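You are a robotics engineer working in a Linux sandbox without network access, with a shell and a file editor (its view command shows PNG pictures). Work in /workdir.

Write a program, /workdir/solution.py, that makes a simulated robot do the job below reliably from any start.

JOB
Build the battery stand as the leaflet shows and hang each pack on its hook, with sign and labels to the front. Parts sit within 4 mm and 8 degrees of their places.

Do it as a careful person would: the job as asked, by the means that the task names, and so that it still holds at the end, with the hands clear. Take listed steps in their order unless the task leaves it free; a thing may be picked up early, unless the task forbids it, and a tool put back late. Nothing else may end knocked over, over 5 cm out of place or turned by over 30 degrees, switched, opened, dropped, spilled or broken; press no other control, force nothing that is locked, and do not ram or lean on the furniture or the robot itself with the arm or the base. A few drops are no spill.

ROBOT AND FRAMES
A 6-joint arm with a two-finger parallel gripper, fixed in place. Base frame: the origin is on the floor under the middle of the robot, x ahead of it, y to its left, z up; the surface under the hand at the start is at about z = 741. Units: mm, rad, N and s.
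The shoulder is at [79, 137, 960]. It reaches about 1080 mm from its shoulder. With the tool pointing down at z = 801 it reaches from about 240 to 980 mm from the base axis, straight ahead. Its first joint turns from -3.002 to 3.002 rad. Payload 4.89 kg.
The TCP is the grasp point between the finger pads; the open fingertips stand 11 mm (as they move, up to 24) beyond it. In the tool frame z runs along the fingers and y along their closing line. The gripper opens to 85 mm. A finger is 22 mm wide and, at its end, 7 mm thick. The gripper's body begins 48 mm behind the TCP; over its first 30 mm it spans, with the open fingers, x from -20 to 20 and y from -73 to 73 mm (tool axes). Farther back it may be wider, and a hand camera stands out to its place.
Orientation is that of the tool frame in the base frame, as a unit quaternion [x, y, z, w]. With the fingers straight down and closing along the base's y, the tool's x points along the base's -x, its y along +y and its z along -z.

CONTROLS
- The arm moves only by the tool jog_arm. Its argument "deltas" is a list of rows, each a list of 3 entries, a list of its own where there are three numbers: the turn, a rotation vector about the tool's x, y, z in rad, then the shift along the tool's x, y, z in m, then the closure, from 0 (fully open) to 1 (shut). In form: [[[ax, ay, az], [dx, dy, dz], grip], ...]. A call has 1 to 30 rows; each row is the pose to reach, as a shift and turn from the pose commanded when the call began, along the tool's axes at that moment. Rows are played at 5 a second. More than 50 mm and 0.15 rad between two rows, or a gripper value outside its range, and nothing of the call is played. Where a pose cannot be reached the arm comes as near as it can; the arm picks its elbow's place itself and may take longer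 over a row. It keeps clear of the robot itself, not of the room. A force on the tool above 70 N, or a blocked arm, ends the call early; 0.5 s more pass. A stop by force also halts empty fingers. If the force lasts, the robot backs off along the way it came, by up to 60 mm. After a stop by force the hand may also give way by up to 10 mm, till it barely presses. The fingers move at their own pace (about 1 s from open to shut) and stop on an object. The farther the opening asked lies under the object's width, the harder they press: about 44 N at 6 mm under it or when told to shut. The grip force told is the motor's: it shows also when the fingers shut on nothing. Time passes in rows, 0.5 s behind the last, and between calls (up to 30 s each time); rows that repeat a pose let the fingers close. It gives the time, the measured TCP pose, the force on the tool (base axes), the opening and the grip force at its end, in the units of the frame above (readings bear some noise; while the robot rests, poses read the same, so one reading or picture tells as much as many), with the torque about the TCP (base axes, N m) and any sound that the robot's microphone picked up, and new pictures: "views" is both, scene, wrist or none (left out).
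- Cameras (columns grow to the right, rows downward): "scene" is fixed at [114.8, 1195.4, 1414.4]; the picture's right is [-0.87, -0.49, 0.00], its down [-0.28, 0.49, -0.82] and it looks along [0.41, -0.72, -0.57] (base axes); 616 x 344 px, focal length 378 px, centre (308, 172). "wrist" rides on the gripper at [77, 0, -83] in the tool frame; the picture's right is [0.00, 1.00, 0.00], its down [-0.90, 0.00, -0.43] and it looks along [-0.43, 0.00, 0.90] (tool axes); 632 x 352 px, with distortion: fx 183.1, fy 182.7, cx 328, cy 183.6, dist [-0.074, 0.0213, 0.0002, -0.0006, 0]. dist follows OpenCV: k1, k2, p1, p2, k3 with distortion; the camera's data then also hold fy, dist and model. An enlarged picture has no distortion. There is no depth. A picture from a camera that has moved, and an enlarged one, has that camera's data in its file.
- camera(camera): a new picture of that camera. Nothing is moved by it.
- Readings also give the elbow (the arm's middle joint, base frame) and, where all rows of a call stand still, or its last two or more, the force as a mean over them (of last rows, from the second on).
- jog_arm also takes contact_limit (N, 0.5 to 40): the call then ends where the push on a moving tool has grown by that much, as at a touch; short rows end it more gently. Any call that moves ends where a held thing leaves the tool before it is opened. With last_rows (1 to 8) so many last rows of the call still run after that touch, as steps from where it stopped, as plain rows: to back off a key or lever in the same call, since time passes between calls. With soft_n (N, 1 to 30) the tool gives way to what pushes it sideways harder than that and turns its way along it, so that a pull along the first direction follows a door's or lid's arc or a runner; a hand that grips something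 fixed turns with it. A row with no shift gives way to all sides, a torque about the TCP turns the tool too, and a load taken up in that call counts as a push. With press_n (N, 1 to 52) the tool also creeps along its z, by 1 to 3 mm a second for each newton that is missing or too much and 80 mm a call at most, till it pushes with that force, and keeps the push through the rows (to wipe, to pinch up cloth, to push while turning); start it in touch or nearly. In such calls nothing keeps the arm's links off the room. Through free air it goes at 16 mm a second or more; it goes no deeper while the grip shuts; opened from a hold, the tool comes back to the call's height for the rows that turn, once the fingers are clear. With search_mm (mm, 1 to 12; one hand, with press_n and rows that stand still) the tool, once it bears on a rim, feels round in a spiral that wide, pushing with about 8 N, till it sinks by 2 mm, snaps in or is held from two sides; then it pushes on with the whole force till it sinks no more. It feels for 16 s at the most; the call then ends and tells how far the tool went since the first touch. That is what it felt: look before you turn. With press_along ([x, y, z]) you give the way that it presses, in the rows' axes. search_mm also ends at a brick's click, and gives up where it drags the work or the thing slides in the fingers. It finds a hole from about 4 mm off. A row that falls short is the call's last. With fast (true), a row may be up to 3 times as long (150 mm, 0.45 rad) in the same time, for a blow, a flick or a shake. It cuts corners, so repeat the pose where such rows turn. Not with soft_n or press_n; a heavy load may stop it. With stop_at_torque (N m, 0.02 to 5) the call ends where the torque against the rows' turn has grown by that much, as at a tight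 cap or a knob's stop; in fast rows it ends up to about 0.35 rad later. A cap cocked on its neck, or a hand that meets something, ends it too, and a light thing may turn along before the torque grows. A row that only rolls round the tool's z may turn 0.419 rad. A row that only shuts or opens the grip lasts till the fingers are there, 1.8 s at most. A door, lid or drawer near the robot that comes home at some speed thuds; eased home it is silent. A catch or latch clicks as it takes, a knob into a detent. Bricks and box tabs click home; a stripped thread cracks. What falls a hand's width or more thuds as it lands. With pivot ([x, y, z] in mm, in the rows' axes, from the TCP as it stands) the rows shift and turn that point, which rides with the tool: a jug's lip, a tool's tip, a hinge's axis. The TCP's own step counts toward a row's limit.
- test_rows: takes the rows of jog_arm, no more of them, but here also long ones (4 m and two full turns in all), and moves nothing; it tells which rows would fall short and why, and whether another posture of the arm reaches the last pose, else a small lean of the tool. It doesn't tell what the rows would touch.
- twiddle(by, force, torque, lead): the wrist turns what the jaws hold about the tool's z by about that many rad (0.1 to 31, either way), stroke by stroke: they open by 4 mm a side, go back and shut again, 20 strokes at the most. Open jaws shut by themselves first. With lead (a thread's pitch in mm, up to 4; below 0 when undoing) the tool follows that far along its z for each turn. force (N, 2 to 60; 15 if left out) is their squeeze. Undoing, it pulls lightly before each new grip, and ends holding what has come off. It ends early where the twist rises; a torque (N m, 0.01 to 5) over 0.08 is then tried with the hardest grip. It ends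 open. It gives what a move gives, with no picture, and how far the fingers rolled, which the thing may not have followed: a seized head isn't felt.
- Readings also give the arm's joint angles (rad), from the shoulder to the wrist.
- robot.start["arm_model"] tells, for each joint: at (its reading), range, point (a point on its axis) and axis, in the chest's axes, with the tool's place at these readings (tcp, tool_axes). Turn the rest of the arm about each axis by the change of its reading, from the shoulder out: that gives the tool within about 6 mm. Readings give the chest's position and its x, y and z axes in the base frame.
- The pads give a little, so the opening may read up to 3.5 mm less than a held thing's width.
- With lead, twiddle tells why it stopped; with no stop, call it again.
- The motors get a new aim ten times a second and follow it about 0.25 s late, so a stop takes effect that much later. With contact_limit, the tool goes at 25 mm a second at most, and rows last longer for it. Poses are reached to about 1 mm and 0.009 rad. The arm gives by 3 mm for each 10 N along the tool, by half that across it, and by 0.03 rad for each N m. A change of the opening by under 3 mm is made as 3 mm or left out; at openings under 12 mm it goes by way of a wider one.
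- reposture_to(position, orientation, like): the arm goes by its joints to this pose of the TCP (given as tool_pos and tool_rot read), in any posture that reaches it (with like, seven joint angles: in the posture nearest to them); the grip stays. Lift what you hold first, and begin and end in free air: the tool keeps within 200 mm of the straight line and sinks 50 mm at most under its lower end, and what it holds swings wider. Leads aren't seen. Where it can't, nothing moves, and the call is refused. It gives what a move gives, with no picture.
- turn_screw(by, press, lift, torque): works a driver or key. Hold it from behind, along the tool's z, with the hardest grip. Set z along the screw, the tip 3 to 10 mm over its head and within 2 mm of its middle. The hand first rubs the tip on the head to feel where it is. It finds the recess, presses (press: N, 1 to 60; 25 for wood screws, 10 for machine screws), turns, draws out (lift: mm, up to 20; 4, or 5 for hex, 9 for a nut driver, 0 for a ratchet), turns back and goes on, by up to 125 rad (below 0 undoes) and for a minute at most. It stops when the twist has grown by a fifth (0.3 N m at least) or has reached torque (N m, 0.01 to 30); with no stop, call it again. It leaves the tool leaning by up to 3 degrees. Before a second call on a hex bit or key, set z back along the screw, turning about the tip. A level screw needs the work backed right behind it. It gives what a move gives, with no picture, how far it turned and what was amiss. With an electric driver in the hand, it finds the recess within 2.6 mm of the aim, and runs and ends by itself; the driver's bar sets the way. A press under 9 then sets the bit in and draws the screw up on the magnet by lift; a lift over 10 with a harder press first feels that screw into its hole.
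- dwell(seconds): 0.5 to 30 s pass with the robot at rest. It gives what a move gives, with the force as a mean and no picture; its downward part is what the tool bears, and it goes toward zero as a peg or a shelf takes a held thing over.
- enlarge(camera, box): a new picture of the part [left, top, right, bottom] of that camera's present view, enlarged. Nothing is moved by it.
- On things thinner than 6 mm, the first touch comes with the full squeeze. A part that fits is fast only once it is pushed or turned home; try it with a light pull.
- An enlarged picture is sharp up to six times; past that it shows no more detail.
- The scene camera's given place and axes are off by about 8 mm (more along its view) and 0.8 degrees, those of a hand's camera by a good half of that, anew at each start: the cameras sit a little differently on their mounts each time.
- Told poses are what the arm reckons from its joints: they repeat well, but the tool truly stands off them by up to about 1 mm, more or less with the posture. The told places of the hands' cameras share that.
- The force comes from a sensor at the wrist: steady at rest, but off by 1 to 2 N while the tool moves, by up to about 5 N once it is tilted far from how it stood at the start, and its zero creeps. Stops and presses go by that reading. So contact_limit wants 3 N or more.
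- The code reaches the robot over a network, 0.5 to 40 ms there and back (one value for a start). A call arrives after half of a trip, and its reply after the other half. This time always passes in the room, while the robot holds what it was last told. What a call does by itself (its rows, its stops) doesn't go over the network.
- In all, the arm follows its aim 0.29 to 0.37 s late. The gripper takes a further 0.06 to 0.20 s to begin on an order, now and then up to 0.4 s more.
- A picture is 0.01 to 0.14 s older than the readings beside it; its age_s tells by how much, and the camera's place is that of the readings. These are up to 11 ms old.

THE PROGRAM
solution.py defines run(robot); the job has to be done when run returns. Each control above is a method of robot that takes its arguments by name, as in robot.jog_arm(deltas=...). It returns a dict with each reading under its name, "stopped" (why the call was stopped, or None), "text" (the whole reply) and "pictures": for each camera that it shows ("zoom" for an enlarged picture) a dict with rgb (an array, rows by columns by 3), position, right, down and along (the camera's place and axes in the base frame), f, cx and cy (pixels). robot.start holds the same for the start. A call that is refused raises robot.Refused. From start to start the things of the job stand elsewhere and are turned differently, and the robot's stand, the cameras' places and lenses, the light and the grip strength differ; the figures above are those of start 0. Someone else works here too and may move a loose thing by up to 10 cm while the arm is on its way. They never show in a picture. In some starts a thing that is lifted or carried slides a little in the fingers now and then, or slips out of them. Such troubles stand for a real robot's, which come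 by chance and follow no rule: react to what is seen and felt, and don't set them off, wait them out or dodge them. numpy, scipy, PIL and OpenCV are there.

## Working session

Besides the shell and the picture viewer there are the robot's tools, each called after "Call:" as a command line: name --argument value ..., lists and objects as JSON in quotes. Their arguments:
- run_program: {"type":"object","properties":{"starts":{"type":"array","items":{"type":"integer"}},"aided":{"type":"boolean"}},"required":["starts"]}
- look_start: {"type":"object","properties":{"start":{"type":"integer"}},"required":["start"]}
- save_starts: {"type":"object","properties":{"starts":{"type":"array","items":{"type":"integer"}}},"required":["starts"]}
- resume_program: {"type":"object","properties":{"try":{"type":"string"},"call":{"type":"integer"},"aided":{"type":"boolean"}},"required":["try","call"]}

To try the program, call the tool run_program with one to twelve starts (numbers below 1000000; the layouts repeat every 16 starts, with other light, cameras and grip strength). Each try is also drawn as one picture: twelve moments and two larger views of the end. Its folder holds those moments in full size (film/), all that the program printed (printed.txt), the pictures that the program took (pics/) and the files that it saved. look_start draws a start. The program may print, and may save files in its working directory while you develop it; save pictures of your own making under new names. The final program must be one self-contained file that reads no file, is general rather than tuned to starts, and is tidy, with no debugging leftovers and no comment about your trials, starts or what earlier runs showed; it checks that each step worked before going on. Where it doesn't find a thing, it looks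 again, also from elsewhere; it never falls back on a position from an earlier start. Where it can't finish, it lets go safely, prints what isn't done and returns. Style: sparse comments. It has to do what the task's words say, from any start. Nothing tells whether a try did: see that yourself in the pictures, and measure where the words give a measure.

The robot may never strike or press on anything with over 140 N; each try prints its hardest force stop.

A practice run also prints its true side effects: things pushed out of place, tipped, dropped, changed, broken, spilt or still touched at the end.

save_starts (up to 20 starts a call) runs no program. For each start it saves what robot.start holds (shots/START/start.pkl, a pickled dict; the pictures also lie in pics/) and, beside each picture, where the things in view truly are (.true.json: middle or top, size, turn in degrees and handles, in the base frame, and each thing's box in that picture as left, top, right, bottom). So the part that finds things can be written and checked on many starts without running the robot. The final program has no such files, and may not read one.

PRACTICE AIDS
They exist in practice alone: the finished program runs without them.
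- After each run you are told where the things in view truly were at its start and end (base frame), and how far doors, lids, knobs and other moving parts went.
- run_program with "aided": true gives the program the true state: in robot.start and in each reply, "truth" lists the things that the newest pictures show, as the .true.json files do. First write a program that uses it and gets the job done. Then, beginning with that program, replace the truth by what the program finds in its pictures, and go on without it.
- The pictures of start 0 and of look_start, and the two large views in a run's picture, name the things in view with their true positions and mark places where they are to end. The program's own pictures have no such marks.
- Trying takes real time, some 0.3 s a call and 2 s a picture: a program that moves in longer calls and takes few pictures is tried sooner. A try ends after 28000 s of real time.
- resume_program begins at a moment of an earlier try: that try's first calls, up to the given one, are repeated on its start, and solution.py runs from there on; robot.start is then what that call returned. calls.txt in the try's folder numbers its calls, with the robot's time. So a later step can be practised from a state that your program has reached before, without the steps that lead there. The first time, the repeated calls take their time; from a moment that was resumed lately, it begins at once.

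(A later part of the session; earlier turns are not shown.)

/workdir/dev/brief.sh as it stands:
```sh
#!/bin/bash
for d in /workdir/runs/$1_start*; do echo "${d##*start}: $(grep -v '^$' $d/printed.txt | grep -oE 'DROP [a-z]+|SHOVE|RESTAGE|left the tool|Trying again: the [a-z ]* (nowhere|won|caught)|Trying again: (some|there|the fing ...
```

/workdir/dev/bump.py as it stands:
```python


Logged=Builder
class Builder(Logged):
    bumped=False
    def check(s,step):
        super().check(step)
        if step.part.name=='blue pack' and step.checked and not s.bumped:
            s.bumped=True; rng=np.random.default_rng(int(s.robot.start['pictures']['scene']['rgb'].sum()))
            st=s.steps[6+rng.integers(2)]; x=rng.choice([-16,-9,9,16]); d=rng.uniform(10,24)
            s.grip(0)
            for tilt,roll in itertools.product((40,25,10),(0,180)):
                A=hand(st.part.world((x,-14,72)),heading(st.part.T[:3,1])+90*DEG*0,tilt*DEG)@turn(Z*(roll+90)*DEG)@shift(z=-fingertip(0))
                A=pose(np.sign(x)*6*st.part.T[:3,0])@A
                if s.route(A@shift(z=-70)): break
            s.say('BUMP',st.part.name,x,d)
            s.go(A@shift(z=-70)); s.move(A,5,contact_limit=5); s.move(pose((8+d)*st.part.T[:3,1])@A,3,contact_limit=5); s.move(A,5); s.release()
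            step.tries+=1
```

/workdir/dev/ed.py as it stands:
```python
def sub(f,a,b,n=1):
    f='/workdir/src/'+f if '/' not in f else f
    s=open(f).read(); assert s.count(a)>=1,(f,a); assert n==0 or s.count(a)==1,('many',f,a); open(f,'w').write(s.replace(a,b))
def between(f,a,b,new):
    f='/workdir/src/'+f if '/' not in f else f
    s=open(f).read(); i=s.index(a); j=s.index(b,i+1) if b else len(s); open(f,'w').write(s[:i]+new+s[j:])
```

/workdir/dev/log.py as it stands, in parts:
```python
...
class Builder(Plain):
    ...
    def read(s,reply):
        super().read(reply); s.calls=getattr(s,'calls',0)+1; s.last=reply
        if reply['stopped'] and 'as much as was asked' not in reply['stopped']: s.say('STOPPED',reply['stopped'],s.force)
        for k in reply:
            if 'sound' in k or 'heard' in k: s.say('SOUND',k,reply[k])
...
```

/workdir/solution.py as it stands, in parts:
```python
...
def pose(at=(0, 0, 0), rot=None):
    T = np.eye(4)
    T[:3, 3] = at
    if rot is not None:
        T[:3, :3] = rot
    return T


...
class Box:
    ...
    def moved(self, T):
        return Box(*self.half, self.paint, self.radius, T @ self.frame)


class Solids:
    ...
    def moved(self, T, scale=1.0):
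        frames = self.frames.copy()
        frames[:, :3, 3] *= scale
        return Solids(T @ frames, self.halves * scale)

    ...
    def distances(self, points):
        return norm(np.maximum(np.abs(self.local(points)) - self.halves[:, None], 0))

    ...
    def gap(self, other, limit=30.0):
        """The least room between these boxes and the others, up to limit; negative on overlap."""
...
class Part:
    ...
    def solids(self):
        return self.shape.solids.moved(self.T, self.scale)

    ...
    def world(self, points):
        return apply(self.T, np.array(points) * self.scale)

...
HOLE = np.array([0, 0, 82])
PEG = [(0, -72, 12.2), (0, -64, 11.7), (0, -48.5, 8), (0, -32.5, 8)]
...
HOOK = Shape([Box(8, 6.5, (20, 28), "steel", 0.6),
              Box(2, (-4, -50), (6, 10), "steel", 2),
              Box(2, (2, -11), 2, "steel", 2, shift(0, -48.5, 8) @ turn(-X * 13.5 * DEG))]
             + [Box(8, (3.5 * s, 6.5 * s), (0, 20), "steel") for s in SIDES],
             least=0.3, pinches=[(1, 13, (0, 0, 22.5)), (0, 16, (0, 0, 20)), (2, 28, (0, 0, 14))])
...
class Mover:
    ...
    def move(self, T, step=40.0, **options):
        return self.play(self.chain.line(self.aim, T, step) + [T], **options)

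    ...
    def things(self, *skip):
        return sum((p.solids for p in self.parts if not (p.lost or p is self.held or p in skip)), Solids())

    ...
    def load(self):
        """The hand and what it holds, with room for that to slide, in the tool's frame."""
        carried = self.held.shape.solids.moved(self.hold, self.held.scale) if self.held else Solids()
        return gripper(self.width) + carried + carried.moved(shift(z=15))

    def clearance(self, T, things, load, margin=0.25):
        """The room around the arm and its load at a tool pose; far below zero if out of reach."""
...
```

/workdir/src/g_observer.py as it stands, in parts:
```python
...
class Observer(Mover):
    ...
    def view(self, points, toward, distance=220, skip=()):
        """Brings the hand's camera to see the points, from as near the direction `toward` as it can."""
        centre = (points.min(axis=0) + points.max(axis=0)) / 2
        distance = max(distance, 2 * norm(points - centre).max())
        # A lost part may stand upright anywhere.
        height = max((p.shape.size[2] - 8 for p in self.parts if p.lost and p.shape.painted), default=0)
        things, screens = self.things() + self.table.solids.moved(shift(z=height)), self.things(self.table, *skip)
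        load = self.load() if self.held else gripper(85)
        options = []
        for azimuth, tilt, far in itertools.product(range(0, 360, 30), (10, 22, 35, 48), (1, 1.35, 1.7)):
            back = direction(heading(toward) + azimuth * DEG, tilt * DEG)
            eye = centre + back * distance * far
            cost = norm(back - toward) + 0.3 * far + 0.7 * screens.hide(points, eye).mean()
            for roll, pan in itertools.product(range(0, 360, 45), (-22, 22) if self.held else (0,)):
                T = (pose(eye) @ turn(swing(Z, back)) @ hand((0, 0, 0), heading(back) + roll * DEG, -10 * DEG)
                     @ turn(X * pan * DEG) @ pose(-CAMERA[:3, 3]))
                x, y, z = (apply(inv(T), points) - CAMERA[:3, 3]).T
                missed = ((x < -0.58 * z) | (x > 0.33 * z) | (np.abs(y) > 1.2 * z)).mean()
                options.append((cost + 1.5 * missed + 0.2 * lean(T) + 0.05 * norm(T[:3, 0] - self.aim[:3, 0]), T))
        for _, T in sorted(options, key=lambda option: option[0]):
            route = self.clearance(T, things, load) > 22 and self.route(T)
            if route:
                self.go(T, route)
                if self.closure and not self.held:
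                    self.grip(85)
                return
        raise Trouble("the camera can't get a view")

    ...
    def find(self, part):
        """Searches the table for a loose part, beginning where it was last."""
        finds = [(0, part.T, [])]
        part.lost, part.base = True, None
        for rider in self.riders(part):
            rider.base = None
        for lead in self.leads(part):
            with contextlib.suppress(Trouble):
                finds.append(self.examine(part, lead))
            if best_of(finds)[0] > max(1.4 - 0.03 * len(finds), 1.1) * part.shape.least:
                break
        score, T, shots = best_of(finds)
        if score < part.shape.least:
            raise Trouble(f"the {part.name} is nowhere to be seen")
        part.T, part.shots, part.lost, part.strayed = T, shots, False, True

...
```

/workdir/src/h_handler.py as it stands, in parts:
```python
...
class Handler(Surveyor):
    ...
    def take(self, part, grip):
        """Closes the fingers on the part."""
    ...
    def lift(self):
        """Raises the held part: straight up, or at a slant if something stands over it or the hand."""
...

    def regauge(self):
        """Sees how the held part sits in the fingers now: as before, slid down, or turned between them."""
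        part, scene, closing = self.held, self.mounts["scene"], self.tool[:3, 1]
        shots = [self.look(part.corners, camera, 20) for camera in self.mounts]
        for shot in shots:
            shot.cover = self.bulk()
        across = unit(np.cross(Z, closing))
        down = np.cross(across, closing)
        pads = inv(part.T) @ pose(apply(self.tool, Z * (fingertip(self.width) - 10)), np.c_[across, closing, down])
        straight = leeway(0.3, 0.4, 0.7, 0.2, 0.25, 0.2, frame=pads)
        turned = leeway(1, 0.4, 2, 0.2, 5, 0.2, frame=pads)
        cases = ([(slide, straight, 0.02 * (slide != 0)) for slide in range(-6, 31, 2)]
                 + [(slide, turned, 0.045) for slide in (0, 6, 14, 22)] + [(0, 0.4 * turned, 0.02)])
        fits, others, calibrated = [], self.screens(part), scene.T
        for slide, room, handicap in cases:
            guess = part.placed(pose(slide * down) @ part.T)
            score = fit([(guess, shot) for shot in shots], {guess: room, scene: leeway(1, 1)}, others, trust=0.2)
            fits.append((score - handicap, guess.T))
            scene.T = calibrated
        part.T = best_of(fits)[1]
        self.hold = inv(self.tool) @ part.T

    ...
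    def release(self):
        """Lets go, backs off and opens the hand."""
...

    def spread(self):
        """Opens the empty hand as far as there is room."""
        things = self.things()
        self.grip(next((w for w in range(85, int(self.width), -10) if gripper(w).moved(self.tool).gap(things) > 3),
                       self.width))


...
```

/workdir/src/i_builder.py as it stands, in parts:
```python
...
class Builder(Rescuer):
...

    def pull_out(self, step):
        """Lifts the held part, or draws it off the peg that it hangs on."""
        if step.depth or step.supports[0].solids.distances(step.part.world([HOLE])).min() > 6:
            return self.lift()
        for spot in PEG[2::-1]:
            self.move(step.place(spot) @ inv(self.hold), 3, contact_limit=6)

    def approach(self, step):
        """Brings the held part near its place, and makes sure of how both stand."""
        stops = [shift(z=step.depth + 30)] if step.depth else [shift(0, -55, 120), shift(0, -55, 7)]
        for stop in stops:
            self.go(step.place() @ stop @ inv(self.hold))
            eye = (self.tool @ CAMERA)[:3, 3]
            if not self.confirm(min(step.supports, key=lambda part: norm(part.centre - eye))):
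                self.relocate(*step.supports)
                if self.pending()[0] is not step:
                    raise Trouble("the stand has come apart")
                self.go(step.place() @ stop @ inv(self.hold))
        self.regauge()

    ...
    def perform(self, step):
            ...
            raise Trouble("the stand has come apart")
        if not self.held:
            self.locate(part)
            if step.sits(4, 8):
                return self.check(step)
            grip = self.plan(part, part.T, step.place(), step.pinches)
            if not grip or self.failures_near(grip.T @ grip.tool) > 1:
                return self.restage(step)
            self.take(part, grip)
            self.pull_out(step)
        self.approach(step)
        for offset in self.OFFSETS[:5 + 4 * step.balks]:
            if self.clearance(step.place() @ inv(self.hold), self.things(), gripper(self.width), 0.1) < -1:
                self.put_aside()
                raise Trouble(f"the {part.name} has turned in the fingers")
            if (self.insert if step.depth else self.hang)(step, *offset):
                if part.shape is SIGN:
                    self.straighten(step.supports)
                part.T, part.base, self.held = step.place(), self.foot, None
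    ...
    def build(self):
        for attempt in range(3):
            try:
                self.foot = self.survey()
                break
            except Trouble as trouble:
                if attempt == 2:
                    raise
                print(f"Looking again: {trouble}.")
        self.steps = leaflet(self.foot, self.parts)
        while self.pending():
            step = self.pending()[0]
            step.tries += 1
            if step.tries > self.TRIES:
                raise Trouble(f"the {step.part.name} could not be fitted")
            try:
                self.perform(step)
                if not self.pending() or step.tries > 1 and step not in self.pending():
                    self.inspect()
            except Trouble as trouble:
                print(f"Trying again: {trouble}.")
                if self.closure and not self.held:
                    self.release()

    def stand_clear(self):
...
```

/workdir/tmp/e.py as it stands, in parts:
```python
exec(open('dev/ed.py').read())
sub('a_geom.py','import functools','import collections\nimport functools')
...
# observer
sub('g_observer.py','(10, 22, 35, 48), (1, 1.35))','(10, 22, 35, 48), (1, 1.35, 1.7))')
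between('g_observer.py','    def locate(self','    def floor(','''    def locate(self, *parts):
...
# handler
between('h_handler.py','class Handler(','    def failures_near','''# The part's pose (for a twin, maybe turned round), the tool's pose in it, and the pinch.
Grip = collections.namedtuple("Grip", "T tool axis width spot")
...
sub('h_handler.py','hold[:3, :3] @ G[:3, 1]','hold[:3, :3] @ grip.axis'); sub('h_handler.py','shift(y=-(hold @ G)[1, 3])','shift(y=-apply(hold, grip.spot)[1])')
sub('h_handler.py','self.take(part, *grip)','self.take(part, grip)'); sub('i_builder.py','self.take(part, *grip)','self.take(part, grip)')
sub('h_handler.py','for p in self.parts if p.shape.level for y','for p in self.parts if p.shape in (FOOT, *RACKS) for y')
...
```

Call:
run_program --starts '[420,421,422,423]' --aided true

```text
start 420: the program ran to its end; ended at 996 s after 739 calls; force stops 0; side effects: none; picture: runs/055_start420/film.png
truly, at the start (base frame, mm): stand foot middle [412.0, 454.0, 766.0], turned -58.0 degrees; forked post middle [262.0, 787.0, 836.0], turned -47.0 degrees; forked post middle [330.0, 714.0, 836.0], turned -47.0 degrees; cross bar middle [207.0, 668.0, 762.0], turned -47.0 degrees; header sign middle [252.0, 710.0, 783.0], turned -47.0 degrees; display hook middle [594.0, 304.0, 776.0], turned -44.0 degrees; battery pack middle [716.0, 319.0, 795.0], turned -44.0 degrees; display hook middle [650.0, 250.0, 776.0], turned -44.0 degrees; battery pack middle [772.0, 265.0, 795.0], turned -44.0 degrees; display hook middle [705.0, 196.0, 776.0], turned -44.0 degrees; battery pack middle [660.0, 373.0, 795.0], turned -44.0 degrees; hook and battery board middle [678.0, 280.0, 762.0], turned -44.0 degrees
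truly, at the end (base frame, mm): stand foot middle [412.0, 454.0, 766.0], turned -58.0 degrees; forked post middle [490.0, 385.0, 840.0], turned -58.0 degrees; forked post middle [384.0, 553.0, 840.0], turned -58.0 degrees; cross bar middle [436.0, 468.0, 903.0], turned -58.0 degrees; header sign middle [435.0, 469.0, 945.0], turned -58.0 degrees; display hook middle [383.0, 503.0, 903.0], turned -58.0 degrees; battery pack middle [378.0, 501.0, 859.0], turned -58.0 degrees; display hook middle [413.0, 455.0, 903.0], turned -58.0 degrees; battery pack middle [409.0, 453.0, 859.0], turned -58.0 degrees; display hook middle [444.0, 406.0, 903.0], turned -58.0 degrees; battery pack middle [440.0, 404.0, 859.0], turned -58.0 degrees; frame parts board middle [252.0, 710.0, 759.0], turned -47.0 degrees

start 421: the program ran to its end; ended at 1084 s after 740 calls; force stops 0; side effects: none; picture: runs/055_start421/film.png
truly, at the start (base frame, mm): stand foot middle [528.0, 340.0, 756.0], turned 80.0 degrees; forked post middle [581.0, 674.0, 823.0], turned -86.0 degrees; forked post middle [587.0, 580.0, 823.0], turned -86.0 degrees; cross bar middle [469.0, 620.0, 753.0], turned -86.0 degrees; header sign middle [527.0, 624.0, 772.0], turned -86.0 degrees; display hook middle [500.0, 131.0, 766.0], turned -89.0 degrees; battery pack middle [593.0, 60.0, 783.0], turned -89.0 degrees; display hook middle [502.0, 58.0, 766.0], turned -89.0 degrees; battery pack middle [595.0, -14.0, 783.0], turned -89.0 degrees; display hook middle [504.0, -16.0, 766.0], turned -89.0 degrees; battery pack middle [591.0, 134.0, 783.0], turned -89.0 degrees; hook and battery board middle [541.0, 59.0, 752.0], turned -89.0 degrees
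truly, at the end (base frame, mm): stand foot middle [528.0, 340.0, 756.0], turned 80.0 degrees; forked post middle [485.0, 252.0, 826.0], turned -100.0 degrees; forked post middle [517.0, 438.0, 826.0], turned -100.0 degrees; cross bar middle [501.0, 344.0, 886.0], turned -100.0 degrees; header sign middle [502.0, 345.0, 926.0], turned 80.0 degrees; display hook middle [517.0, 285.0, 886.0], turned 80.0 degrees; battery pack middle [521.0, 285.0, 844.0], turned 80.0 degrees; display hook middle [526.0, 339.0, 886.0], turned 80.0 degrees; battery pack middle [530.0, 338.0, 844.0], turned 80.0 degrees; display hook middle [535.0, 393.0, 886.0], turned 80.0 degrees; battery pack middle [539.0, 392.0, 844.0], turned 80.0 degrees; hook and battery board middle [540.0, 59.0, 752.0], turned -89.0 degrees

start 422: the simulator could not run this start; take another

start 423: the program ran to its end; ended at 1330 s after 925 calls; force stops 0; side effects: none; picture: runs/055_start423/film.png
truly, at the start (base frame, mm): stand foot middle [603.0, 443.0, 754.0], turned 20.0 degrees; forked post middle [669.0, 737.0, 819.0], turned -87.0 degrees; forked post middle [674.0, 645.0, 819.0], turned -87.0 degrees; cross bar middle [559.0, 685.0, 750.0], turned -87.0 degrees; header sign middle [616.0, 688.0, 769.0], turned -87.0 degrees; display hook middle [586.0, 200.0, 764.0], turned -88.0 degrees; battery pack middle [678.0, 132.0, 781.0], turned -88.0 degrees; display hook middle [589.0, 128.0, 764.0], turned -88.0 degrees; battery pack middle [681.0, 59.0, 781.0], turned -88.0 degrees; display hook middle [592.0, 56.0, 764.0], turned -88.0 degrees; battery pack middle [675.0, 204.0, 781.0], turned -88.0 degrees; hook and battery board middle [627.0, 130.0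, 750.0], turned -88.0 degrees
truly, at the end (base frame, mm): stand foot middle [603.0, 443.0, 754.0], turned 20.0 degrees; forked post middle [506.0, 437.0, 823.0], turned -160.0 degrees; forked post middle [681.0, 500.0, 823.0], turned -160.0 degrees; cross bar middle [594.0, 468.0, 881.0], turned -160.0 degrees; header sign middle [593.0, 467.0, 921.0], turned 20.0 degrees; display hook middle [551.0, 427.0, 882.0], turned 20.0 degrees; battery pack middle [553.0, 422.0, 841.0], turned 20.0 degrees; display hook middle [602.0, 445.0, 882.0], turned 20.0 degrees; battery pack middle [603.0, 440.0, 841.0], turned 19.0 degrees; display hook middle [652.0, 463.0, 882.0], turned 20.0 degrees; battery pack middle [654.0, 459.0, 840.0], turned 20.0 degrees; hook and battery board middle [627.0, 130.0, 750.0], turned -88.0 degrees
```

```bash
cd /workdir; dev/brief.sh 055; for s in 420 421 423; do echo "--- $s"; grep -v '^$' runs/055_start$s/printed.txt | sed -n '/BUMP/,$p' | grep -v "measure \(post\|foot\|cross\|sign\|hook\)\|confirm\|closed" | cut -c1-150 | head -42; done; ls runs/055_start422 2>/dev/null
```

```text
420:  sign  2.5 1 worst  2.3 3
421:  sign  1.9 2 worst  2.2 4
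422:  RESTAGE; Trying again: there is nowhere to put the orange pack; Trying again: the camera can; ASIDE; Trying again: there is nowhere to put the orange pack; Trying again: the camera can; ASIDE; Trying again: there is nowhere to put the orange pack; Trying again: the camera can; ASIDE; Trying again: there is nowhere to put the orange pack; Trying again: the camera can; ASIDE; Trying again: there is nowhere to put the orange pack; Trying again: the camera can; ASIDE; Trying again: there is nowhere to put the orange pack; Trying again: the camera can; ASIDE; Trying again: there is nowhere to put the orange pack; Stopped; sign  worst 
423:  RESTAGE; SHOVE; sign  2.3 2 worst  1.6 1
--- 420
[476] BUMP orange pack 9 14.271196443005172
[483] ===== inspect
[508] measure orange pack 0.35 MISSING ERR [-0.5 -2.8 -0.8] yaw -18.1 tilt 3.8/2 BIG mark -0.18
[508] measure green pack 0.81 [ 0.4 -0.5  0.2][0.1 0.1 0.1] ERR [ 0.7 -0.8  0.4] yaw -0.3 tilt 1.4/2 mark 0.93
[508] measure blue pack 0.80 [ 0.5 -0.9  0.5][-0.4 -0.1  0. ] ERR [-0.  -0.6  0.4] yaw 0.3 tilt 1.4/2 mark 0.71
[520] spot foot (array([412.2, 453.5, 835.2]), np.float64(0.993), 'ERR [ 0.5 -0.1 69.2] yaw 0.1 tilt 0.0/0 BIG', '0.62')
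[520] TRACK foot [0. 0. 0.][0. 0. 0.] ERR [ 0.7 -0.1 -0.4] yaw 0.2 tilt 0.0/0
[526] measure orange pack 0.28 MISSING ERR [-0.5 -2.8 -0.8] yaw -18.1 tilt 3.8/2 BIG mark -0.14
[526] FIND orange pack [379.4 501.9 858. ]
[536] EXAMINE orange pack [377.9 499.  858.8] 0.37 [383.4 503.6 813.7][  1.4  -2.4 -38.3] ERR [-0.7 -0.3  0.3] yaw -0.4 tilt 2.7/2
[545] EXAMINE orange pack [379.4 501.9 858. ] 0.41 [383.1 503.5 813.6][  1.2  -2.3 -38.7] ERR [-0.8 -0.4  0.3] yaw -0.8 tilt 2.6/2
[565] EXAMINE orange pack [381.5 503.5 858.1] 0.56 [383.3 503.6 813.7][  1.2  -2.3 -38.6] ERR [-0.8 -0.2  0.4] yaw -0.6 tilt 2.6/2
[573] measure orange pack 0.66 [-0.2 -0.1  0.2][-0.3  0.3  0.7] ERR [-0.8 -0.1  0.6] yaw 0.1 tilt 2.2/2 mark 0.78
[573] check orange pack OFF [-1.4  4.8  0.9]
[573] ===== orange pack 2 t 824.7
[585] measure orange pack 0.69 [ 0.3 -0.1 -0.1][-0.1 -0.1  0. ] ERR [-0.6 -0.2  0.5] yaw 0.1 tilt 2.2/2 mark 0.78
[585] take orange pack [-13.3  -0.  108.5][179.6   0.  -11.8] lean 6 open 17
[595]   took 3.0 31.5 [ 0.2  0.1 -0.3]
[606] regauge orange pack [-0.1 -0.4 -0.1][-0.   0.1 -0.1] ERR [-0.2 -0.4  0.9] yaw 0.2 tilt 0.3/0 w 3.0 31.2 0.6s
[628]   hang 0 0 True [0. 0. 0.] [-0.1 -0.1 -0.4] [ 0.2 -0.  -0.5] [-0.3 -0.2 -0.5] [ 0.4 -0.  -0.7] [ 0.3  0.  -0.7] [0.2 0.4 0.6] [0.1 0.2 2.5]
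[639] measure orange pack 0.67 [-0.3  1.8  0.7][ 1.5 -0.  -0.6] ERR [ 0.2 -0.1  0.1] yaw -0.2 tilt 1.5/2 mark 0.73
[639] check orange pack True [-0.6  0.3  1. ]
[639] ===== inspect
[663] measure orange pack 0.70 [-0.1 -0.2 -0.3][0.  0.1 0.2] ERR [ 0.2 -0.4 -0.1] yaw 0.0 tilt 1.5/2 mark 0.69
[663] measure green pack 0.83 [-0.1 -0.1 -0.3][-0.1 -0.1 -0.1] ERR [ 0.6 -0.8  0.1] yaw -0.4 tilt 1.3/2 mark 0.93
[663] measure blue pack 0.83 [ 0.  -0.  -0.2][-0.  -0.1 -0.2] ERR [-0.1 -0.6  0.3] yaw 0.1 tilt 1.4/2 mark 0.69
[663] ===== sign 1 t 921.1
[677] take sign [ 0.  -0.  56.1][180.   0.  -0.] lean 0 open 20
[686]   took 5.9 34.2 [ 1.2  0.4 -0.2]
[692] regauge sign [ 0.2 -0.3 -3.3][ 0.1 -0.  -0.1] ERR [ 0.5 -0.  -2.8] yaw 0.3 tilt 0.2/0 BIG w 5.9 34.1 1.5s
[695]   lower left -3.0 [ 0.1 -0.2 -0.3] [-0.01, 0.07, 0.05] 
[695] STRAIGHTEN [array([  1.4,  -4.1, 149.8]), array([ -0.2,  -2.1, 149.9])] sign [-0.1 -2.4 -2.1]
[697] STRAIGHTENED [-0.   4.9  0. ] [ 0.1  0.2 -0.5]
[710] check sign True [-0.3 -0.8  0.6]
[710] ===== inspect
[736] measure orange pack 0.72 [ 0.3 -0.1 -0.4][-0.1 -0.1  0. ] ERR [ 0.4 -0.4 -0.5] yaw 0.1 tilt 1.5/2 mark 0.85
[736] measure green pack 0.86 [ 0.   0.1 -0.3][ 0.  0. -0.] ERR [ 0.6 -0.7 -0.2] yaw -0.4 tilt 1.3/2 mark 0.91
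[736] measure blue pack 0.79 [ 0.   0.3 -0.2][0.2 0.1 0. ] ERR [ 0.  -0.5  0. ] yaw 0.1 tilt 1.5/2 mark 0.87
The stand is built and the packs hang on their hooks.
END forked post [ 0.3 -0.5 -0.2] 0.6 1
END forked post [ 0.9 -0.9 -0.2] 1.3 1
END cross bar [ 0.9 -2.1  0.1] 2.3 3
--- 421
[495] BUMP orange pack 16 17.60679986068981
[502] ===== inspect
[526] measure orange pack 0.07 MISSING ERR [-1.9 -4.4  0.4] yaw -53.3 tilt 2.0/3 BIG mark -0.31
[526] measure green pack 0.65 [-0.1 -0.8 -1.2][0.1 0.3 0.1] ERR [-0.   0.2 -0.1] yaw 0.1 tilt 1.8/2 mark 0.90
[526] measure blue pack 0.62 [ 0.1 -0.5 -0.7][0.  0.3 0.1] ERR [ 0.3  1.2 -0.1] yaw 0.2 tilt 1.9/2 mark 0.87
[539] spot foot (array([526.6, 339.9, 821.7]), np.float64(0.941), 'ERR [-0.4  1.4 65.7] yaw 0.1 tilt 0.0/0 BIG', '0.64')
[539] TRACK foot [0. 0. 0.][0. 0. 0.] ERR [-0.1  1.3  0.3] yaw 0.1 tilt 0.0/0
[547] measure orange pack 0.16 MISSING ERR [-1.9 -4.4  0.4] yaw -53.3 tilt 2.0/3 BIG mark -0.36
[547] FIND orange pack [521.  283.4 845.3]
[557] EXAMINE orange pack [522.  283.9 844.5] 0.68 [514.  286.7 802.2][  4.    0.1 132.6] ERR [0.4 0.7 0.4] yaw -0.4 tilt 3.1/3
[565] measure orange pack 0.74 [-0.4  1.   0.2][ 0.4  0.  -0.1] ERR [0.1 1.4 0.7] yaw -0.5 tilt 3.3/3 mark 0.70
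[565] check orange pack OFF [0.2 5.8 1.4]
[565] ===== orange pack 2 t 860.9
[579] measure orange pack 0.75 [-0.1  0.2 -0.6][-0.1  0.2  0. ] ERR [0.1 1.7 0.1] yaw -0.4 tilt 3.1/3 mark 0.71
[579] take orange pack [-16.9   8.  104.1][167.   0.  -0.] lean 12 open 17
[591]   took 2.9 71.7 [-0.9 -0.4  1.7]
[602] regauge orange pack [-0.1  0.3 -0.1][ 0.  -0.   0.1] ERR [-0.7 -0.4  1.2] yaw 0.6 tilt 0.3/2 w 2.9 71.5 0.7s
[622]   hang 0 0 True [-0. -0.  0.] [-0.1  0.8 -0.1] [ 0.3 -0.1 -0.5] [ 0.   0.7 -0.2] [-0.3  0.4 -0.2] [-0.3  0.4  0. ] [-0.3  0.4 -0. ] [-0.1  0.3  
[634] measure orange pack 0.72 [0.2 2.4 0. ][1.6 0.2 0.1] ERR [-0.1  1.4  0.8] yaw 0.5 tilt 1.6/2 mark 0.76
[634] check orange pack True [-0.4  1.1  0.1]
[634] ===== inspect
[658] measure orange pack 0.78 [-0.4  0.2  0.2][0.2 0.1 0.1] ERR [-0.5  1.5  0.9] yaw 0.6 tilt 1.8/2 mark 0.74
[658] measure green pack 0.83 [-0.1  0.4  0.8][-0.1 -0.2 -0. ] ERR [-0.3  0.7  0.7] yaw 0.0 tilt 1.6/2 mark 0.90
[658] measure blue pack 0.83 [0.2 0.1 0.7][-0.2 -0.4 -0.2] ERR [0.1 1.5 0.6] yaw 0.0 tilt 1.7/2 mark 0.83
[658] ===== sign 1 t 976.6
[673] take sign [ 0.  0. 54.][-180.   -0.    0.] lean 0 open 20
[683]   took 5.5 74.5 [-0.6 -0.6 -0.6]
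[690] regauge sign [-0.4  0.2 -4.8][-0.   0.3 -0. ] ERR [ 0.3  0.6 -3.9] yaw 0.5 tilt 0.1/0 BIG w 5.5 74.0 1.5s
[693]   lower left -4.0 [-1.8 -0.4  0.8] [0.08, -0.23, -0.04] 
[693] STRAIGHTEN [array([  0.2,  -2.8, 142.1]), array([  0.6,  -3.2, 142.1])] sign [ 0.5 -3.7 -3.3]
[695] STRAIGHTENED [-0.3  3.5 -0.4] [-0.6 -0.   0.3]
[709] check sign True [ 0.2 -0.9  0.5]
[709] ===== inspect
[736] measure orange pack 0.66 [-0.4  1.1  0.7][ 0.2 -0.2  0.1] ERR [-1.9  1.3  1.7] yaw 0.6 tilt 1.9/2 BIG mark 0.82
[736] measure green pack 0.79 [-0.6  1.2 -0.1][0.1 0.1 0.1] ERR [-0.7  0.8  0.7] yaw 0.1 tilt 1.7/2 mark 0.85
[736] measure blue pack 0.75 [-1.4  1.1  0.1][0.1 0.7 0.3] ERR [-1.5  1.4  0.7] yaw 0.3 tilt 1.7/2 mark 0.83
The stand is built and the packs hang on their hooks.
END forked post [ 0.3 -0.7 -0.2] 0.8 0
END forked post [ 0.5 -0.9 -0.2] 1.1 0
END cross bar [-0.6 -1.   0.4] 1.2 2
END header sign [ 0.6 -1.8  0.3] 1.9 2
END display hook [-1.4 -1.7 -0.1] 2.2 4
--- 423
[530] BUMP green pack 16 10.913512306184405
[537] ===== inspect
[562] measure orange pack 0.50 [-0.5 -1.5 -0.8][0.2 0.3 0.4] ERR [-0.3 -1.2  0.4] yaw 0.8 tilt 1.6/2 mark 0.81
[562] measure green pack 0.11 MISSING ERR [-1.2 -2.6 -0.6] yaw -47.5 tilt 4.4/3 BIG mark -0.45
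[562] measure blue pack 0.21 MISSING ERR [-0.1  0.3  0.1] yaw 22.1 tilt 2.4/2 mark -0.44
[574] spot foot (array([602.8, 442. , 819.2]), np.float64(0.924), 'ERR [-0.5 -0.8 65.2] yaw -0.4 tilt 0.0/0 BIG', '0.59')
[574] TRACK foot [0. 0. 0.][0. 0. 0.] ERR [-0.7 -0.4 -0.1] yaw -0.3 tilt 0.0/0
[582] measure green pack 0.17 MISSING ERR [-1.2 -2.6 -0.6] yaw -47.5 tilt 4.4/3 BIG mark -0.35
[582] measure blue pack 0.24 MISSING ERR [-0.1  0.3  0.1] yaw 22.1 tilt 2.4/2 mark -0.41
[582] FIND green pack [602.8 441.2 840.2]
[591] EXAMINE green pack [603.9 438.4 839.6] 0.43 [602.7 444.4 798.6][ 2.5 -1.2 65.4] ERR [-1.4 -0.6  0.2] yaw -1.7 tilt 2.6/3
[601] EXAMINE green pack [602.8 441.2 840.2] 0.65 [602.9 445.  798.8][ 2.7 -1.3 66.2] ERR [-0.9 -0.6  0.4] yaw -0.8 tilt 2.9/3
[601] FIND blue pack [653.8 457.2 840.1]
[610] EXAMINE blue pack [654.3 456.4 839.1] 0.59 [653.8 457.  798.4][ 1.2  0.6 -1.7] ERR [ 0.3 -0.8  0.9] yaw 0.3 tilt 1.3/2
[620] measure green pack 0.64 [-1.3 -0.7  0.1][-0.4  0.6  0.6] ERR [-1.8 -1.   0.4] yaw -0.2 tilt 2.1/3 mark 0.77
[620] check green pack OFF [0.3 4.3 1.4]
[628] measure blue pack 0.79 [-0.3  0.7 -0.2][ 0.3 -0.2 -0. ] ERR [-0.1 -0.3  0.7] yaw 0.3 tilt 1.5/2 mark 0.86
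[628] check blue pack OFF [-0.3  0.3  0.9]
[628] ===== green pack 2 t 949.1
[640] measure green pack 0.78 [ 0.9  0.4 -0. ][ 0.1 -0.3 -0.2] ERR [-1.2 -0.7  0.4] yaw -0.4 tilt 2.5/3 mark 0.82
[640] RESTAGE green pack [0. 0. 1.] [-34.1 -17.9 111.3]
[640] SHOVE green pack
[642] VERDICT would fall short: row 15, 16, 17, 18, 19, 20, 21 (row 15: joint 3, 6 at its end (1 is at the shoulder); short by 3.0 mm and 2.164 rad; a
[659] spot foot (array([602.9, 441.9, 818.9]), np.float64(0.924), 'ERR [-0.5 -1.  64.9] yaw -0.3 tilt 0.0/0 BIG', '0.63')
[659] TRACK foot [0. 0. 0.][0. 0. 0.] ERR [-0.7 -0.4 -0.1] yaw -0.3 tilt 0.0/0
[659]   LEFT [0. 0. 1.] [  3.3 -37.9 111.4]
[659] ===== green pack 3 t 1011.2
[665] FIND green pack [583.9 404.8 841.4]
[674] EXAMINE green pack [603.8 438.3 840. ] 0.60 [607.6 427.3 797.1][ 1.4  0.4 61.1] ERR [-1.  -1.   0.6] yaw -0.9 tilt 1.4/1
[674] take green pack [-21.1   0.  101.9][ -0.  172.5  -0. ] lean 8 open 17
[686]   took 2.8 39.0 [ 1.  -0.9  0.9]
[697] regauge green pack [-0.1 -0.4 -0.1][-0.1  0.  -0. ] ERR [ 0.3 -2.5 -0.2] yaw -0.2 tilt 0.2/1 BIG w 2.8 38.3 0.6s
[721]   hang 0 0 True [-0.  0. -0.] [ 0.3 -0.1 -0.1] [-0.   0.2 -0.6] [ 0.3  0.1 -1. ] [ 0.6  0.3 -0.8] [ 0.5  1.  -0.3] [0.4 1.1 1.5]
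[732] measure green pack 0.80 [-0.3  1.6  1. ][ 1.3 -0.1  0.2] ERR [ 0.5 -0.7  1.4] yaw 0.3 tilt 1.3/1 mark 0.88
[732] check green pack True [-0.5  0.6  1. ]
[732] ===== inspect
[754] measure orange pack 0.69 [ 0.1 -0.2  0.5][-0.2 -0.1 -0.3] ERR [-0.3 -1.2  0.8] yaw 0.4 tilt 1.4/2 mark 0.76
[754] measure green pack 0.81 [-0.6  0.2 -0.5][-0.1 -0.1 -0.1] ERR [-0.1 -0.5  1. ] yaw 0.2 tilt 1.2/1 mark 0.90
[754] ===== blue pack 3 t 1131.9
[766] measure blue pack 0.83 [-0.2 -0.4 -0.3][ 0.   0.  -0.1] ERR [-0.3 -0.7  0.4] yaw 0.2 tilt 1.5/2 mark 0.88
[766] take blue pack [ 16.6   0.  100.7][ -0. 180.   0.] lean 2 open 17
[778]   took 2.8 38.9 [ 0.7 -4.2  6.5]
pics
printed.txt
solution.py
```

```bash
cd /workdir && ls -la --time-style=full-iso runs/055_start422 runs/055_start423 | head -30; ls -la --time-style=full-iso runs/055_start422/pics | tail -4; ls runs/055_start422/pics | wc -l; grep -v '^$' runs/055_start422/printed.txt | sed -n '/BUMP/,$p' | grep -v "measure \(post\|foot\|cross\|sign\)" | cut -c1-220 | head -80; tail -5 runs/055_start422/printed.txt
```

```text
runs/055_start422:
total 192
drwxr-xr-x   4 agent agent   4096 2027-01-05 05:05:06.952170541 +0000 .
drwxr-xr-x 258 agent agent  12288 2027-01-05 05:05:08.460170614 +0000 ..
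drwxr-xr-x   2 agent agent  36864 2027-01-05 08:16:15.308718801 +0000 .link
drwxr-xr-x   2 agent agent  16384 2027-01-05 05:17:53.944623285 +0000 pics
-rw-r--r--   1 agent agent  13955 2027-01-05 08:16:03.400718232 +0000 printed.txt
-rw-r--r--   1 agent agent 105472 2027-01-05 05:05:06.469950680 +0000 solution.py

runs/055_start423:
total 3708
drwxr-xr-x   4 agent agent    4096 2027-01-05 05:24:39.712226607 +0000 .
drwxr-xr-x 258 agent agent   12288 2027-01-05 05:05:08.460170614 +0000 ..
-rw-r--r--   1 agent agent   18896 1970-01-01 00:00:00.000000000 +0000 calls.txt
-rw-r--r--   1 agent agent 2156577 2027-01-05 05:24:18.868225610 +0000 data.pkl
drwxr-xr-x   2 agent agent    4096 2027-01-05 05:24:39.632226603 +0000 film
-rw-r--r--   1 agent agent 1440827 1970-01-01 00:00:00.000000000 +0000 film.png
drwxr-xr-x   2 agent agent   20480 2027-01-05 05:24:18.829087017 +0000 pics
-rw-r--r--   1 agent agent   24179 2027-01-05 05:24:18.872225610 +0000 printed.txt
-rw-r--r--   1 agent agent  105472 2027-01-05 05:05:07.537381511 +0000 solution.py
-rw-r--r-- 1 agent agent    196 1970-01-01 00:00:00.000000000 +0000 643_zoom.json
-rw-r--r-- 1 agent agent 303323 1970-01-01 00:00:00.000000000 +0000 643_zoom.png
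-rw-r--r-- 1 agent agent    195 1970-01-01 00:00:00.000000000 +0000 644_zoom.json
-rw-r--r-- 1 agent agent 282563 1970-01-01 00:00:00.000000000 +0000 644_zoom.png
346
[501] BUMP orange pack -9 17.208865148727508
[508] ===== inspect
[532] measure hook 0.42 [-0.1 -2.   0.4][ 2.2 -0.2 -1.3] ERR [ 0.  -0.2  0.1] yaw -1.3 tilt 5.6/4 
[532] measure hook 0.50 [ 0.1 -1.6 -0.2][ 1.9  0.2 -1.5] ERR [ 0.4 -0.5  0.8] yaw -0.2 tilt 4.1/4 
[532] measure hook 0.41 [ 0.4 -0.  -0.5][ 1.6 -0.3 -1.6] ERR [ 0.2 -0.6  0.6] yaw -0.5 tilt 4.6/5 
[532] measure orange pack 0.18 MISSING ERR [  0.1 -13.   -0. ] yaw 28.7 tilt 3.7/3 BIG mark -0.21
[532] measure green pack 0.79 [-0.2 -2.  -0.5][ 0.1 -0.  -0.1] ERR [ 0.3 -0.8  0.6] yaw -0.3 tilt 1.4/2 mark 0.85
[532] measure blue pack 0.73 [ 0.1 -0.7 -0.3][-0.1 -0.  -0.1] ERR [ 0.2 -0.8  0.7] yaw -0.5 tilt 1.4/2 mark 0.76
[544] spot foot (array([663.1, 211.4, 833.7]), np.float64(0.971), 'ERR [ 0.2  0.3 67.7] yaw -0.3 tilt 0.0/0 BIG', '0.61')
[544] TRACK foot [0. 0. 0.][0. 0. 0.] ERR [0.2 0.1 0.1] yaw -0.3 tilt 0.0/0
[551] measure orange pack 0.22 MISSING ERR [  0.1 -13.   -0. ] yaw 28.7 tilt 3.7/3 BIG mark -0.40
[551] FIND orange pack [610.9 186.9 857.1]
[560] EXAMINE orange pack [611.9 185.3 855.9] 0.60 [604.8 199.9 814.5][ 1.7  1.4 -7.5] ERR [-0.1 -0.4  1.2] yaw -0.4 tilt 2.2/3
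[569] measure hook 0.52 [ 0.1  0.3 -0.2][-0.8  0.7  1.5] ERR [0.9 0.3 0.3] yaw 0.2 tilt 4.7/4 
[569] measure orange pack 0.74 [ 0.3  0.3 -0.3][0. 0. 0.] ERR [ 0.2 -0.2  0.9] yaw -0.4 tilt 2.2/3 mark 0.78
[569] check orange pack OFF [-1.  14.3  2.7]
[569] ===== orange pack 2 t 841.4
[575] measure hook 0.52 [-0.1 -0.8  0.3][-1.  -0.1 -0.3] ERR [ 0.6 -0.3  1. ] yaw -0.1 tilt 3.7/4 
[581] measure orange pack 0.74 [ 0.1 -0.   0.1][ 0.1 -0.  -0. ] ERR [ 0.3 -0.2  1. ] yaw -0.5 tilt 2.3/3 mark 0.75
[581] RESTAGE orange pack [-0.  0.  1.] [  14.9 -110.9  116.7]
[581] take orange pack [ 25.9   0.  103.1][   0. -165.    0.] lean 17 open 17
[585] confirm orange pack 0.60 [-0.1  0.2  0.3][0.3 0.  0.2] ERR [ 0.2 -0.2  1.3] yaw -0.3 tilt 2.5/3
[590]   closed 2.8
[590]   took 2.8 83.9 [-0.7 -0.3  0.4]
[593] regauge orange pack [-0.  -0.2 -0.1][-0.  0.  0.] ERR [0.1 0.8 1.1] yaw -0.1 tilt 2.4/2 w 2.8 84.2 0.6s
Trying again: there is nowhere to put the orange pack.
[593] ===== orange pack 3 t 898.6
Trying again: the camera can't get a view.
[593] ===== orange pack 4 t 898.6
[593] ASIDE
Trying again: there is nowhere to put the orange pack.
[593] ===== orange pack 5 t 898.6
Trying again: the camera can't get a view.
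[593] ===== orange pack 6 t 898.6
[593] ASIDE
Trying again: there is nowhere to put the orange pack.
[593] ===== orange pack 7 t 898.6
Trying again: the camera can't get a view.
[593] ===== orange pack 8 t 898.6
[593] ASIDE
Trying again: there is nowhere to put the orange pack.
[593] ===== orange pack 9 t 898.6
Trying again: the camera can't get a view.
[593] ===== orange pack 10 t 898.6
[593] ASIDE
Trying again: there is nowhere to put the orange pack.
[593] ===== orange pack 11 t 898.6
Trying again: the camera can't get a view.
[593] ===== orange pack 12 t 898.6
[593] ASIDE
Trying again: there is nowhere to put the orange pack.
[593] ===== orange pack 13 t 898.6
Trying again: the camera can't get a view.
[593] ===== orange pack 14 t 898.6
[593] ASIDE
Trying again: there is nowhere to put the orange pack.
Stopped: the orange pack could not be fitted. Not done: orange pack, sign.
Trying again: the camera can't get a view.
[593] ===== orange pack 14 t 898.6
[593] ASIDE
Trying again: there is nowhere to put the orange pack.
Stopped: the orange pack could not be fitted. Not done: orange pack, sign.
```

```bash
cd /workdir && python - <<'E'
exec(open('dev/ed.py').read())
between('i_builder.py','    def pull_out(self, step):','    def approach(self, step):','')
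sub('h_handler.py','''    def regauge(self):''','''    def pull_out(self, support):
        """Lifts the held part, or draws it off the support's peg if it hangs there."""
        part = self.held
        if support.shape is not HOOK or support.solids.distances(part.world([HOLE])).min() > 6:
            return self.lift()
        for spot in support.world(PEG[2::-1] + [PEG[0] - 15 * Y]):
            self.move(pose(spot - part.world(HOLE)) @ self.aim, 3, contact_limit=6)

    def regauge(self):''')
sub('h_handler.py','''                self.take(part, grip)
                self.lift()
''','''                self.take(part, grip)
                self.pull_out(step.supports[0])
''')
sub('i_builder.py','self.pull_out(step)','self.pull_out(step.supports[0])')
sub('h_handler.py','''    def spread(self):''','''    def come_clear(self):
        """Gets the hand out of a tight place."""
        cramped = self.load().moved(self.aim).gap(self.things()) < 0
        if self.held and cramped:
            self.lift()
        elif not self.held and (cramped or self.closure):
            self.release()

    def spread(self):''')
sub('i_builder.py','''                if self.closure and not self.held:
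                    self.release()
''','''                with contextlib.suppress(Trouble):
                    self.come_clear()
''')
sub('g_observer.py','''        for _, T in sorted(options, key=lambda option: option[0]):
            route = self.clearance(T, things, load) > 22 and self.route(T)
''','''        roomy = (T for _, T in sorted(options, key=lambda option: option[0]) if self.clearance(T, things, load) > 22)
        for T in itertools.chain(itertools.islice(roomy, 20), itertools.islice(roomy, 0, 300, 15)):
            route = self.route(T)
''')
E
grep -n "pull_out\|def lift" dev/log.py dev/mkresume.py; awk 'length>120{print FILENAME": "FNR}' src/*.py; cat src/*.py dev/log.py dev/bump.py > solution.py; grep -c VERDICT runs/05[0-4]*/printed.txt | sort -t: -k2 -n | tail -5
```

```text
runs/054_start418/printed.txt:1
runs/053_start415/printed.txt:2
runs/054_start415/printed.txt:2
runs/054_start417/printed.txt:2
runs/051_start402/printed.txt:6
```

Call:
run_program --starts '[422,424,425,426]' --aided true

```text
start 422: the program ran to its end; ended at 1007 s after 726 calls; force stops 0; side effects: none; picture: runs/056_start422/film.png
truly, at the start (base frame, mm): stand foot middle [663.0, 211.0, 766.0], turned 23.0 degrees; forked post middle [792.0, 540.0, 835.0], turned -86.0 degrees; forked post middle [798.0, 443.0, 835.0], turned -86.0 degrees; cross bar middle [677.0, 484.0, 763.0], turned -86.0 degrees; header sign middle [737.0, 488.0, 783.0], turned -86.0 degrees; display hook middle [669.0, 6.0, 776.0], turned -94.0 degrees; battery pack middle [757.0, -76.0, 794.0], turned -94.0 degrees; display hook middle [664.0, -70.0, 776.0], turned -94.0 degrees; battery pack middle [752.0, -152.0, 794.0], turned -94.0 degrees; display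 hook middle [658.0, -145.0, 776.0], turned -94.0 degrees; battery pack middle [762.0, 0.0, 794.0], turned -94.0 degrees; hook and battery board middle [704.0, -72.0, 762.0], turned -94.0 degrees
truly, at the end (base frame, mm): stand foot middle [663.0, 211.0, 766.0], turned 23.0 degrees; forked post middle [562.0, 200.0, 839.0], turned -157.0 degrees; forked post middle [742.0, 275.0, 839.0], turned -157.0 degrees; cross bar middle [652.0, 237.0, 900.0], turned -157.0 degrees; header sign middle [652.0, 237.0, 941.0], turned 23.0 degrees; display hook middle [610.0, 192.0, 901.0], turned 23.0 degrees; battery pack middle [613.0, 188.0, 857.0], turned 23.0 degrees; display hook middle [662.0, 213.0, 901.0], turned 23.0 degrees; battery pack middle [664.0, 209.0, 857.0], turned 23.0 degrees; display hook middle [714.0, 235.0, 901.0], turned 23.0 degrees; battery pack middle [715.0, 230.0, 857.0], turned 22.0 degrees

start 424: the program ran to its end; ended at 1326 s after 886 calls; force stops 0; side effects: none; picture: runs/056_start424/film.png
truly, at the start (base frame, mm): stand foot middle [216.0, 609.0, 766.0], turned 51.0 degrees; forked post middle [60.0, 920.0, 832.0], turned -48.0 degrees; forked post middle [122.0, 850.0, 832.0], turned -48.0 degrees; cross bar middle [6.0, 810.0, 763.0], turned -48.0 degrees; header sign middle [50.0, 848.0, 782.0], turned -48.0 degrees; display hook middle [333.0, 478.0, 776.0], turned -53.0 degrees; battery pack middle [448.0, 473.0, 793.0], turned -53.0 degrees; display hook middle [376.0, 420.0, 776.0], turned -53.0 degrees; battery pack middle [491.0, 415.0, 793.0], turned -53.0 degrees; display hook middle [420.0, 362.0, 776.0], turned -53.0 degrees; battery pack middle [404.0, 531.0, 793.0], turned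 -53.0 degrees; hook and battery board middle [407.0, 443.0, 762.0], turned -53.0 degrees
truly, at the end (base frame, mm): stand foot middle [216.0, 609.0, 766.0], turned 51.0 degrees; forked post middle [137.0, 554.0, 835.0], turned -129.0 degrees; forked post middle [253.0, 699.0, 835.0], turned -129.0 degrees; cross bar middle [195.0, 625.0, 894.0], turned -129.0 degrees; header sign middle [197.0, 625.0, 933.0], turned 51.0 degrees; display hook middle [181.0, 568.0, 894.0], turned 51.0 degrees; battery pack middle [184.0, 565.0, 853.0], turned 49.0 degrees; display hook middle [215.0, 611.0, 894.0], turned 51.0 degrees; battery pack middle [218.0, 607.0, 853.0], turned 51.0 degrees; display hook middle [248.0, 652.0, 894.0], turned 51.0 degrees; battery pack middle [252.0, 649.0, 852.0], turned 51.0 degrees; hook and battery board middle [407.0, 443.0, 762.0], turned -53.0 degrees

start 425: the program ran to its end; ended at 1053 s after 756 calls; force stops 0; side effects: none; picture: runs/056_start425/film.png
truly, at the start (base frame, mm): stand foot middle [470.0, -357.0, 770.0], turned -122.0 degrees; forked post middle [788.0, -197.0, 836.0], turned -134.0 degrees; forked post middle [723.0, -264.0, 836.0], turned -134.0 degrees; cross bar middle [673.0, -152.0, 767.0], turned -134.0 degrees; header sign middle [715.0, -192.0, 786.0], turned -134.0 degrees; display hook middle [341.0, -505.0, 780.0], turned -136.0 degrees; battery pack middle [351.0, -620.0, 797.0], turned -136.0 degrees; display hook middle [288.0, -556.0, 780.0], turned -136.0 degrees; battery pack middle [299.0, -671.0, 797.0], turned -136.0 degrees; display hook middle [236.0, -607.0, 780.0], turned -136.0 degrees; battery pack middle [403.0, -569.0, 797.0], turned -136.0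 degrees; frame parts board middle [715.0, -192.0, 763.0], turned -134.0 degrees; stand leaflet middle [917.0, -307.0, 879.0], turned -135.0 degrees
truly, at the end (base frame, mm): stand foot middle [470.0, -357.0, 770.0], turned -122.0 degrees; forked post middle [444.0, -451.0, 840.0], turned -122.0 degrees; forked post middle [543.0, -292.0, 840.0], turned -122.0 degrees; cross bar middle [493.0, -371.0, 898.0], turned -122.0 degrees; header sign middle [493.0, -371.0, 938.0], turned -122.0 degrees; display hook middle [501.0, -313.0, 899.0], turned -122.0 degrees; battery pack middle [497.0, -311.0, 858.0], turned -122.0 degrees; display hook middle [472.0, -359.0, 899.0], turned -122.0 degrees; battery pack middle [468.0, -356.0, 858.0], turned -122.0 degrees; display hook middle [444.0, -404.0, 899.0], turned -122.0 degrees; battery pack middle [441.0, -401.0, 858.0], turned -122.0 degrees; frame parts board middle [715.0, -192.0, 763.0], turned -134.0 degrees

start 426: the program ran to its end; ended at 977 s after 711 calls; force stops 0; side effects: none; picture: runs/056_start426/film.png
truly, at the start (base frame, mm): stand foot middle [483.0, 360.0, 773.0], turned -41.0 degrees; forked post middle [542.0, 703.0, 840.0], turned -94.0 degrees; forked post middle [536.0, 608.0, 840.0], turned -94.0 degrees; cross bar middle [423.0, 663.0, 769.0], turned -94.0 degrees; header sign middle [482.0, 659.0, 789.0], turned -94.0 degrees; display hook middle [489.0, 167.0, 783.0], turned -92.0 degrees; battery pack middle [579.0, 90.0, 800.0], turned -92.0 degrees; display hook middle [487.0, 93.0, 783.0], turned -92.0 degrees; battery pack middle [577.0, 16.0, 800.0], turned -92.0 degrees; display hook middle [485.0, 18.0, 783.0], turned -92.0 degrees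; battery pack middle [581.0, 164.0, 800.0], turned -92.0 degrees; frame parts board middle [482.0, 659.0, 766.0], turned -94.0 degrees
truly, at the end (base frame, mm): stand foot middle [483.0, 360.0, 773.0], turned -41.0 degrees; forked post middle [574.0, 319.0, 844.0], turned 139.0 degrees; forked post middle [430.0, 444.0, 844.0], turned -41.0 degrees; cross bar middle [502.0, 381.0, 904.0], turned 139.0 degrees; header sign middle [501.0, 380.0, 944.0], turned -41.0 degrees; display hook middle [444.0, 398.0, 904.0], turned -41.0 degrees; battery pack middle [441.0, 395.0, 862.0], turned -41.0 degrees; display hook middle [485.0, 362.0, 904.0], turned -41.0 degrees; battery pack middle [482.0, 358.0, 862.0], turned -41.0 degrees; display hook middle [526.0, 326.0, 904.0], turned -41.0 degrees; battery pack middle [523.0, 324.0, 862.0], turned -41.0 degrees; hook and battery board middle [526.0, 91.0, 769.0], turned -92.0 degrees
```

```bash
cd /workdir; dev/brief.sh 056; for s in 422 424 425 426; do echo "--- $s"; grep -v '^$' runs/056_start$s/printed.txt | sed -n '/BUMP/,$p' | grep  "BUMP\|=====\|check\|RESTAGE\|SHOVE\|Trying\|STOPPED" | cut -c1-120 | tr '\n' ';' ; echo; done; cp -r src keep/src056
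```

```text
422:  sign  0.9 2 worst  1.5 4
424:  left the tool;3x RESTAGE; SHOVE; sign  3.1 3 worst  1.9 5
425:  RESTAGE; sign  1.2 2 worst  1.9 2
426:  sign  2.0 2 worst  1.9 2
--- 422
[488] BUMP orange pack -9 17.208865148727508;[495] ===== inspect;[556] check orange pack OFF [-0.4 15.7  2.5];[556] ===== orange pack 2 t 826.8;[621] check orange pack True [-0.1  1.   0.4];[621] ===== inspect;[646] ===== sign 1 t 922.3;[697] check sign True [-0.1 -0.5  0.1];[697] ===== inspect;
--- 424
[610] BUMP green pack -16 23.98204699424445;[617] ===== inspect;[677] check green pack OFF [-0.3  3.9  0.7];[677] ===== green pack 2 t 1048.3;[689] RESTAGE green pack [-0.  0.  1.] [ 20.6 -35.3 112.1];[689] SHOVE green pack;[708] ===== green pack 3 t 1110.4;[780] check green pack True [-0.7  0.6  1.1];[780] ===== inspect;[804] ===== sign 1 t 1229.4;[856] check sign True [ 0.4 -1.   0.3];[856] ===== inspect;
--- 425
[484] BUMP green pack 9 21.42024628260085;[491] ===== inspect;[558] check green pack OFF [ 0.1 16.7  2.6];[558] ===== green pack 2 t 800.6;[570] RESTAGE green pack [0. 0. 1.] [  8.1 -39.9 112.7];[598] ===== green pack 3 t 883.6;[656] check green pack True [0.  0.5 1. ];[656] ===== inspect;[680] ===== sign 1 t 979.3;[727] check sign True [-0.1 -0.6  0.2];[727] ===== inspect;
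--- 426
[477] BUMP orange pack 9 14.170968387021421;[484] ===== inspect;[543] check orange pack OFF [ 0.6 13.5  2.5];[543] ===== orange pack 2 t 787.6;[608] check orange pack True [0.1 1.6 1. ];[608] ===== inspect;[632] ===== sign 1 t 884.5;[682] check sign True [-0.1 -0.9  0.1];[682] ===== inspect;
```

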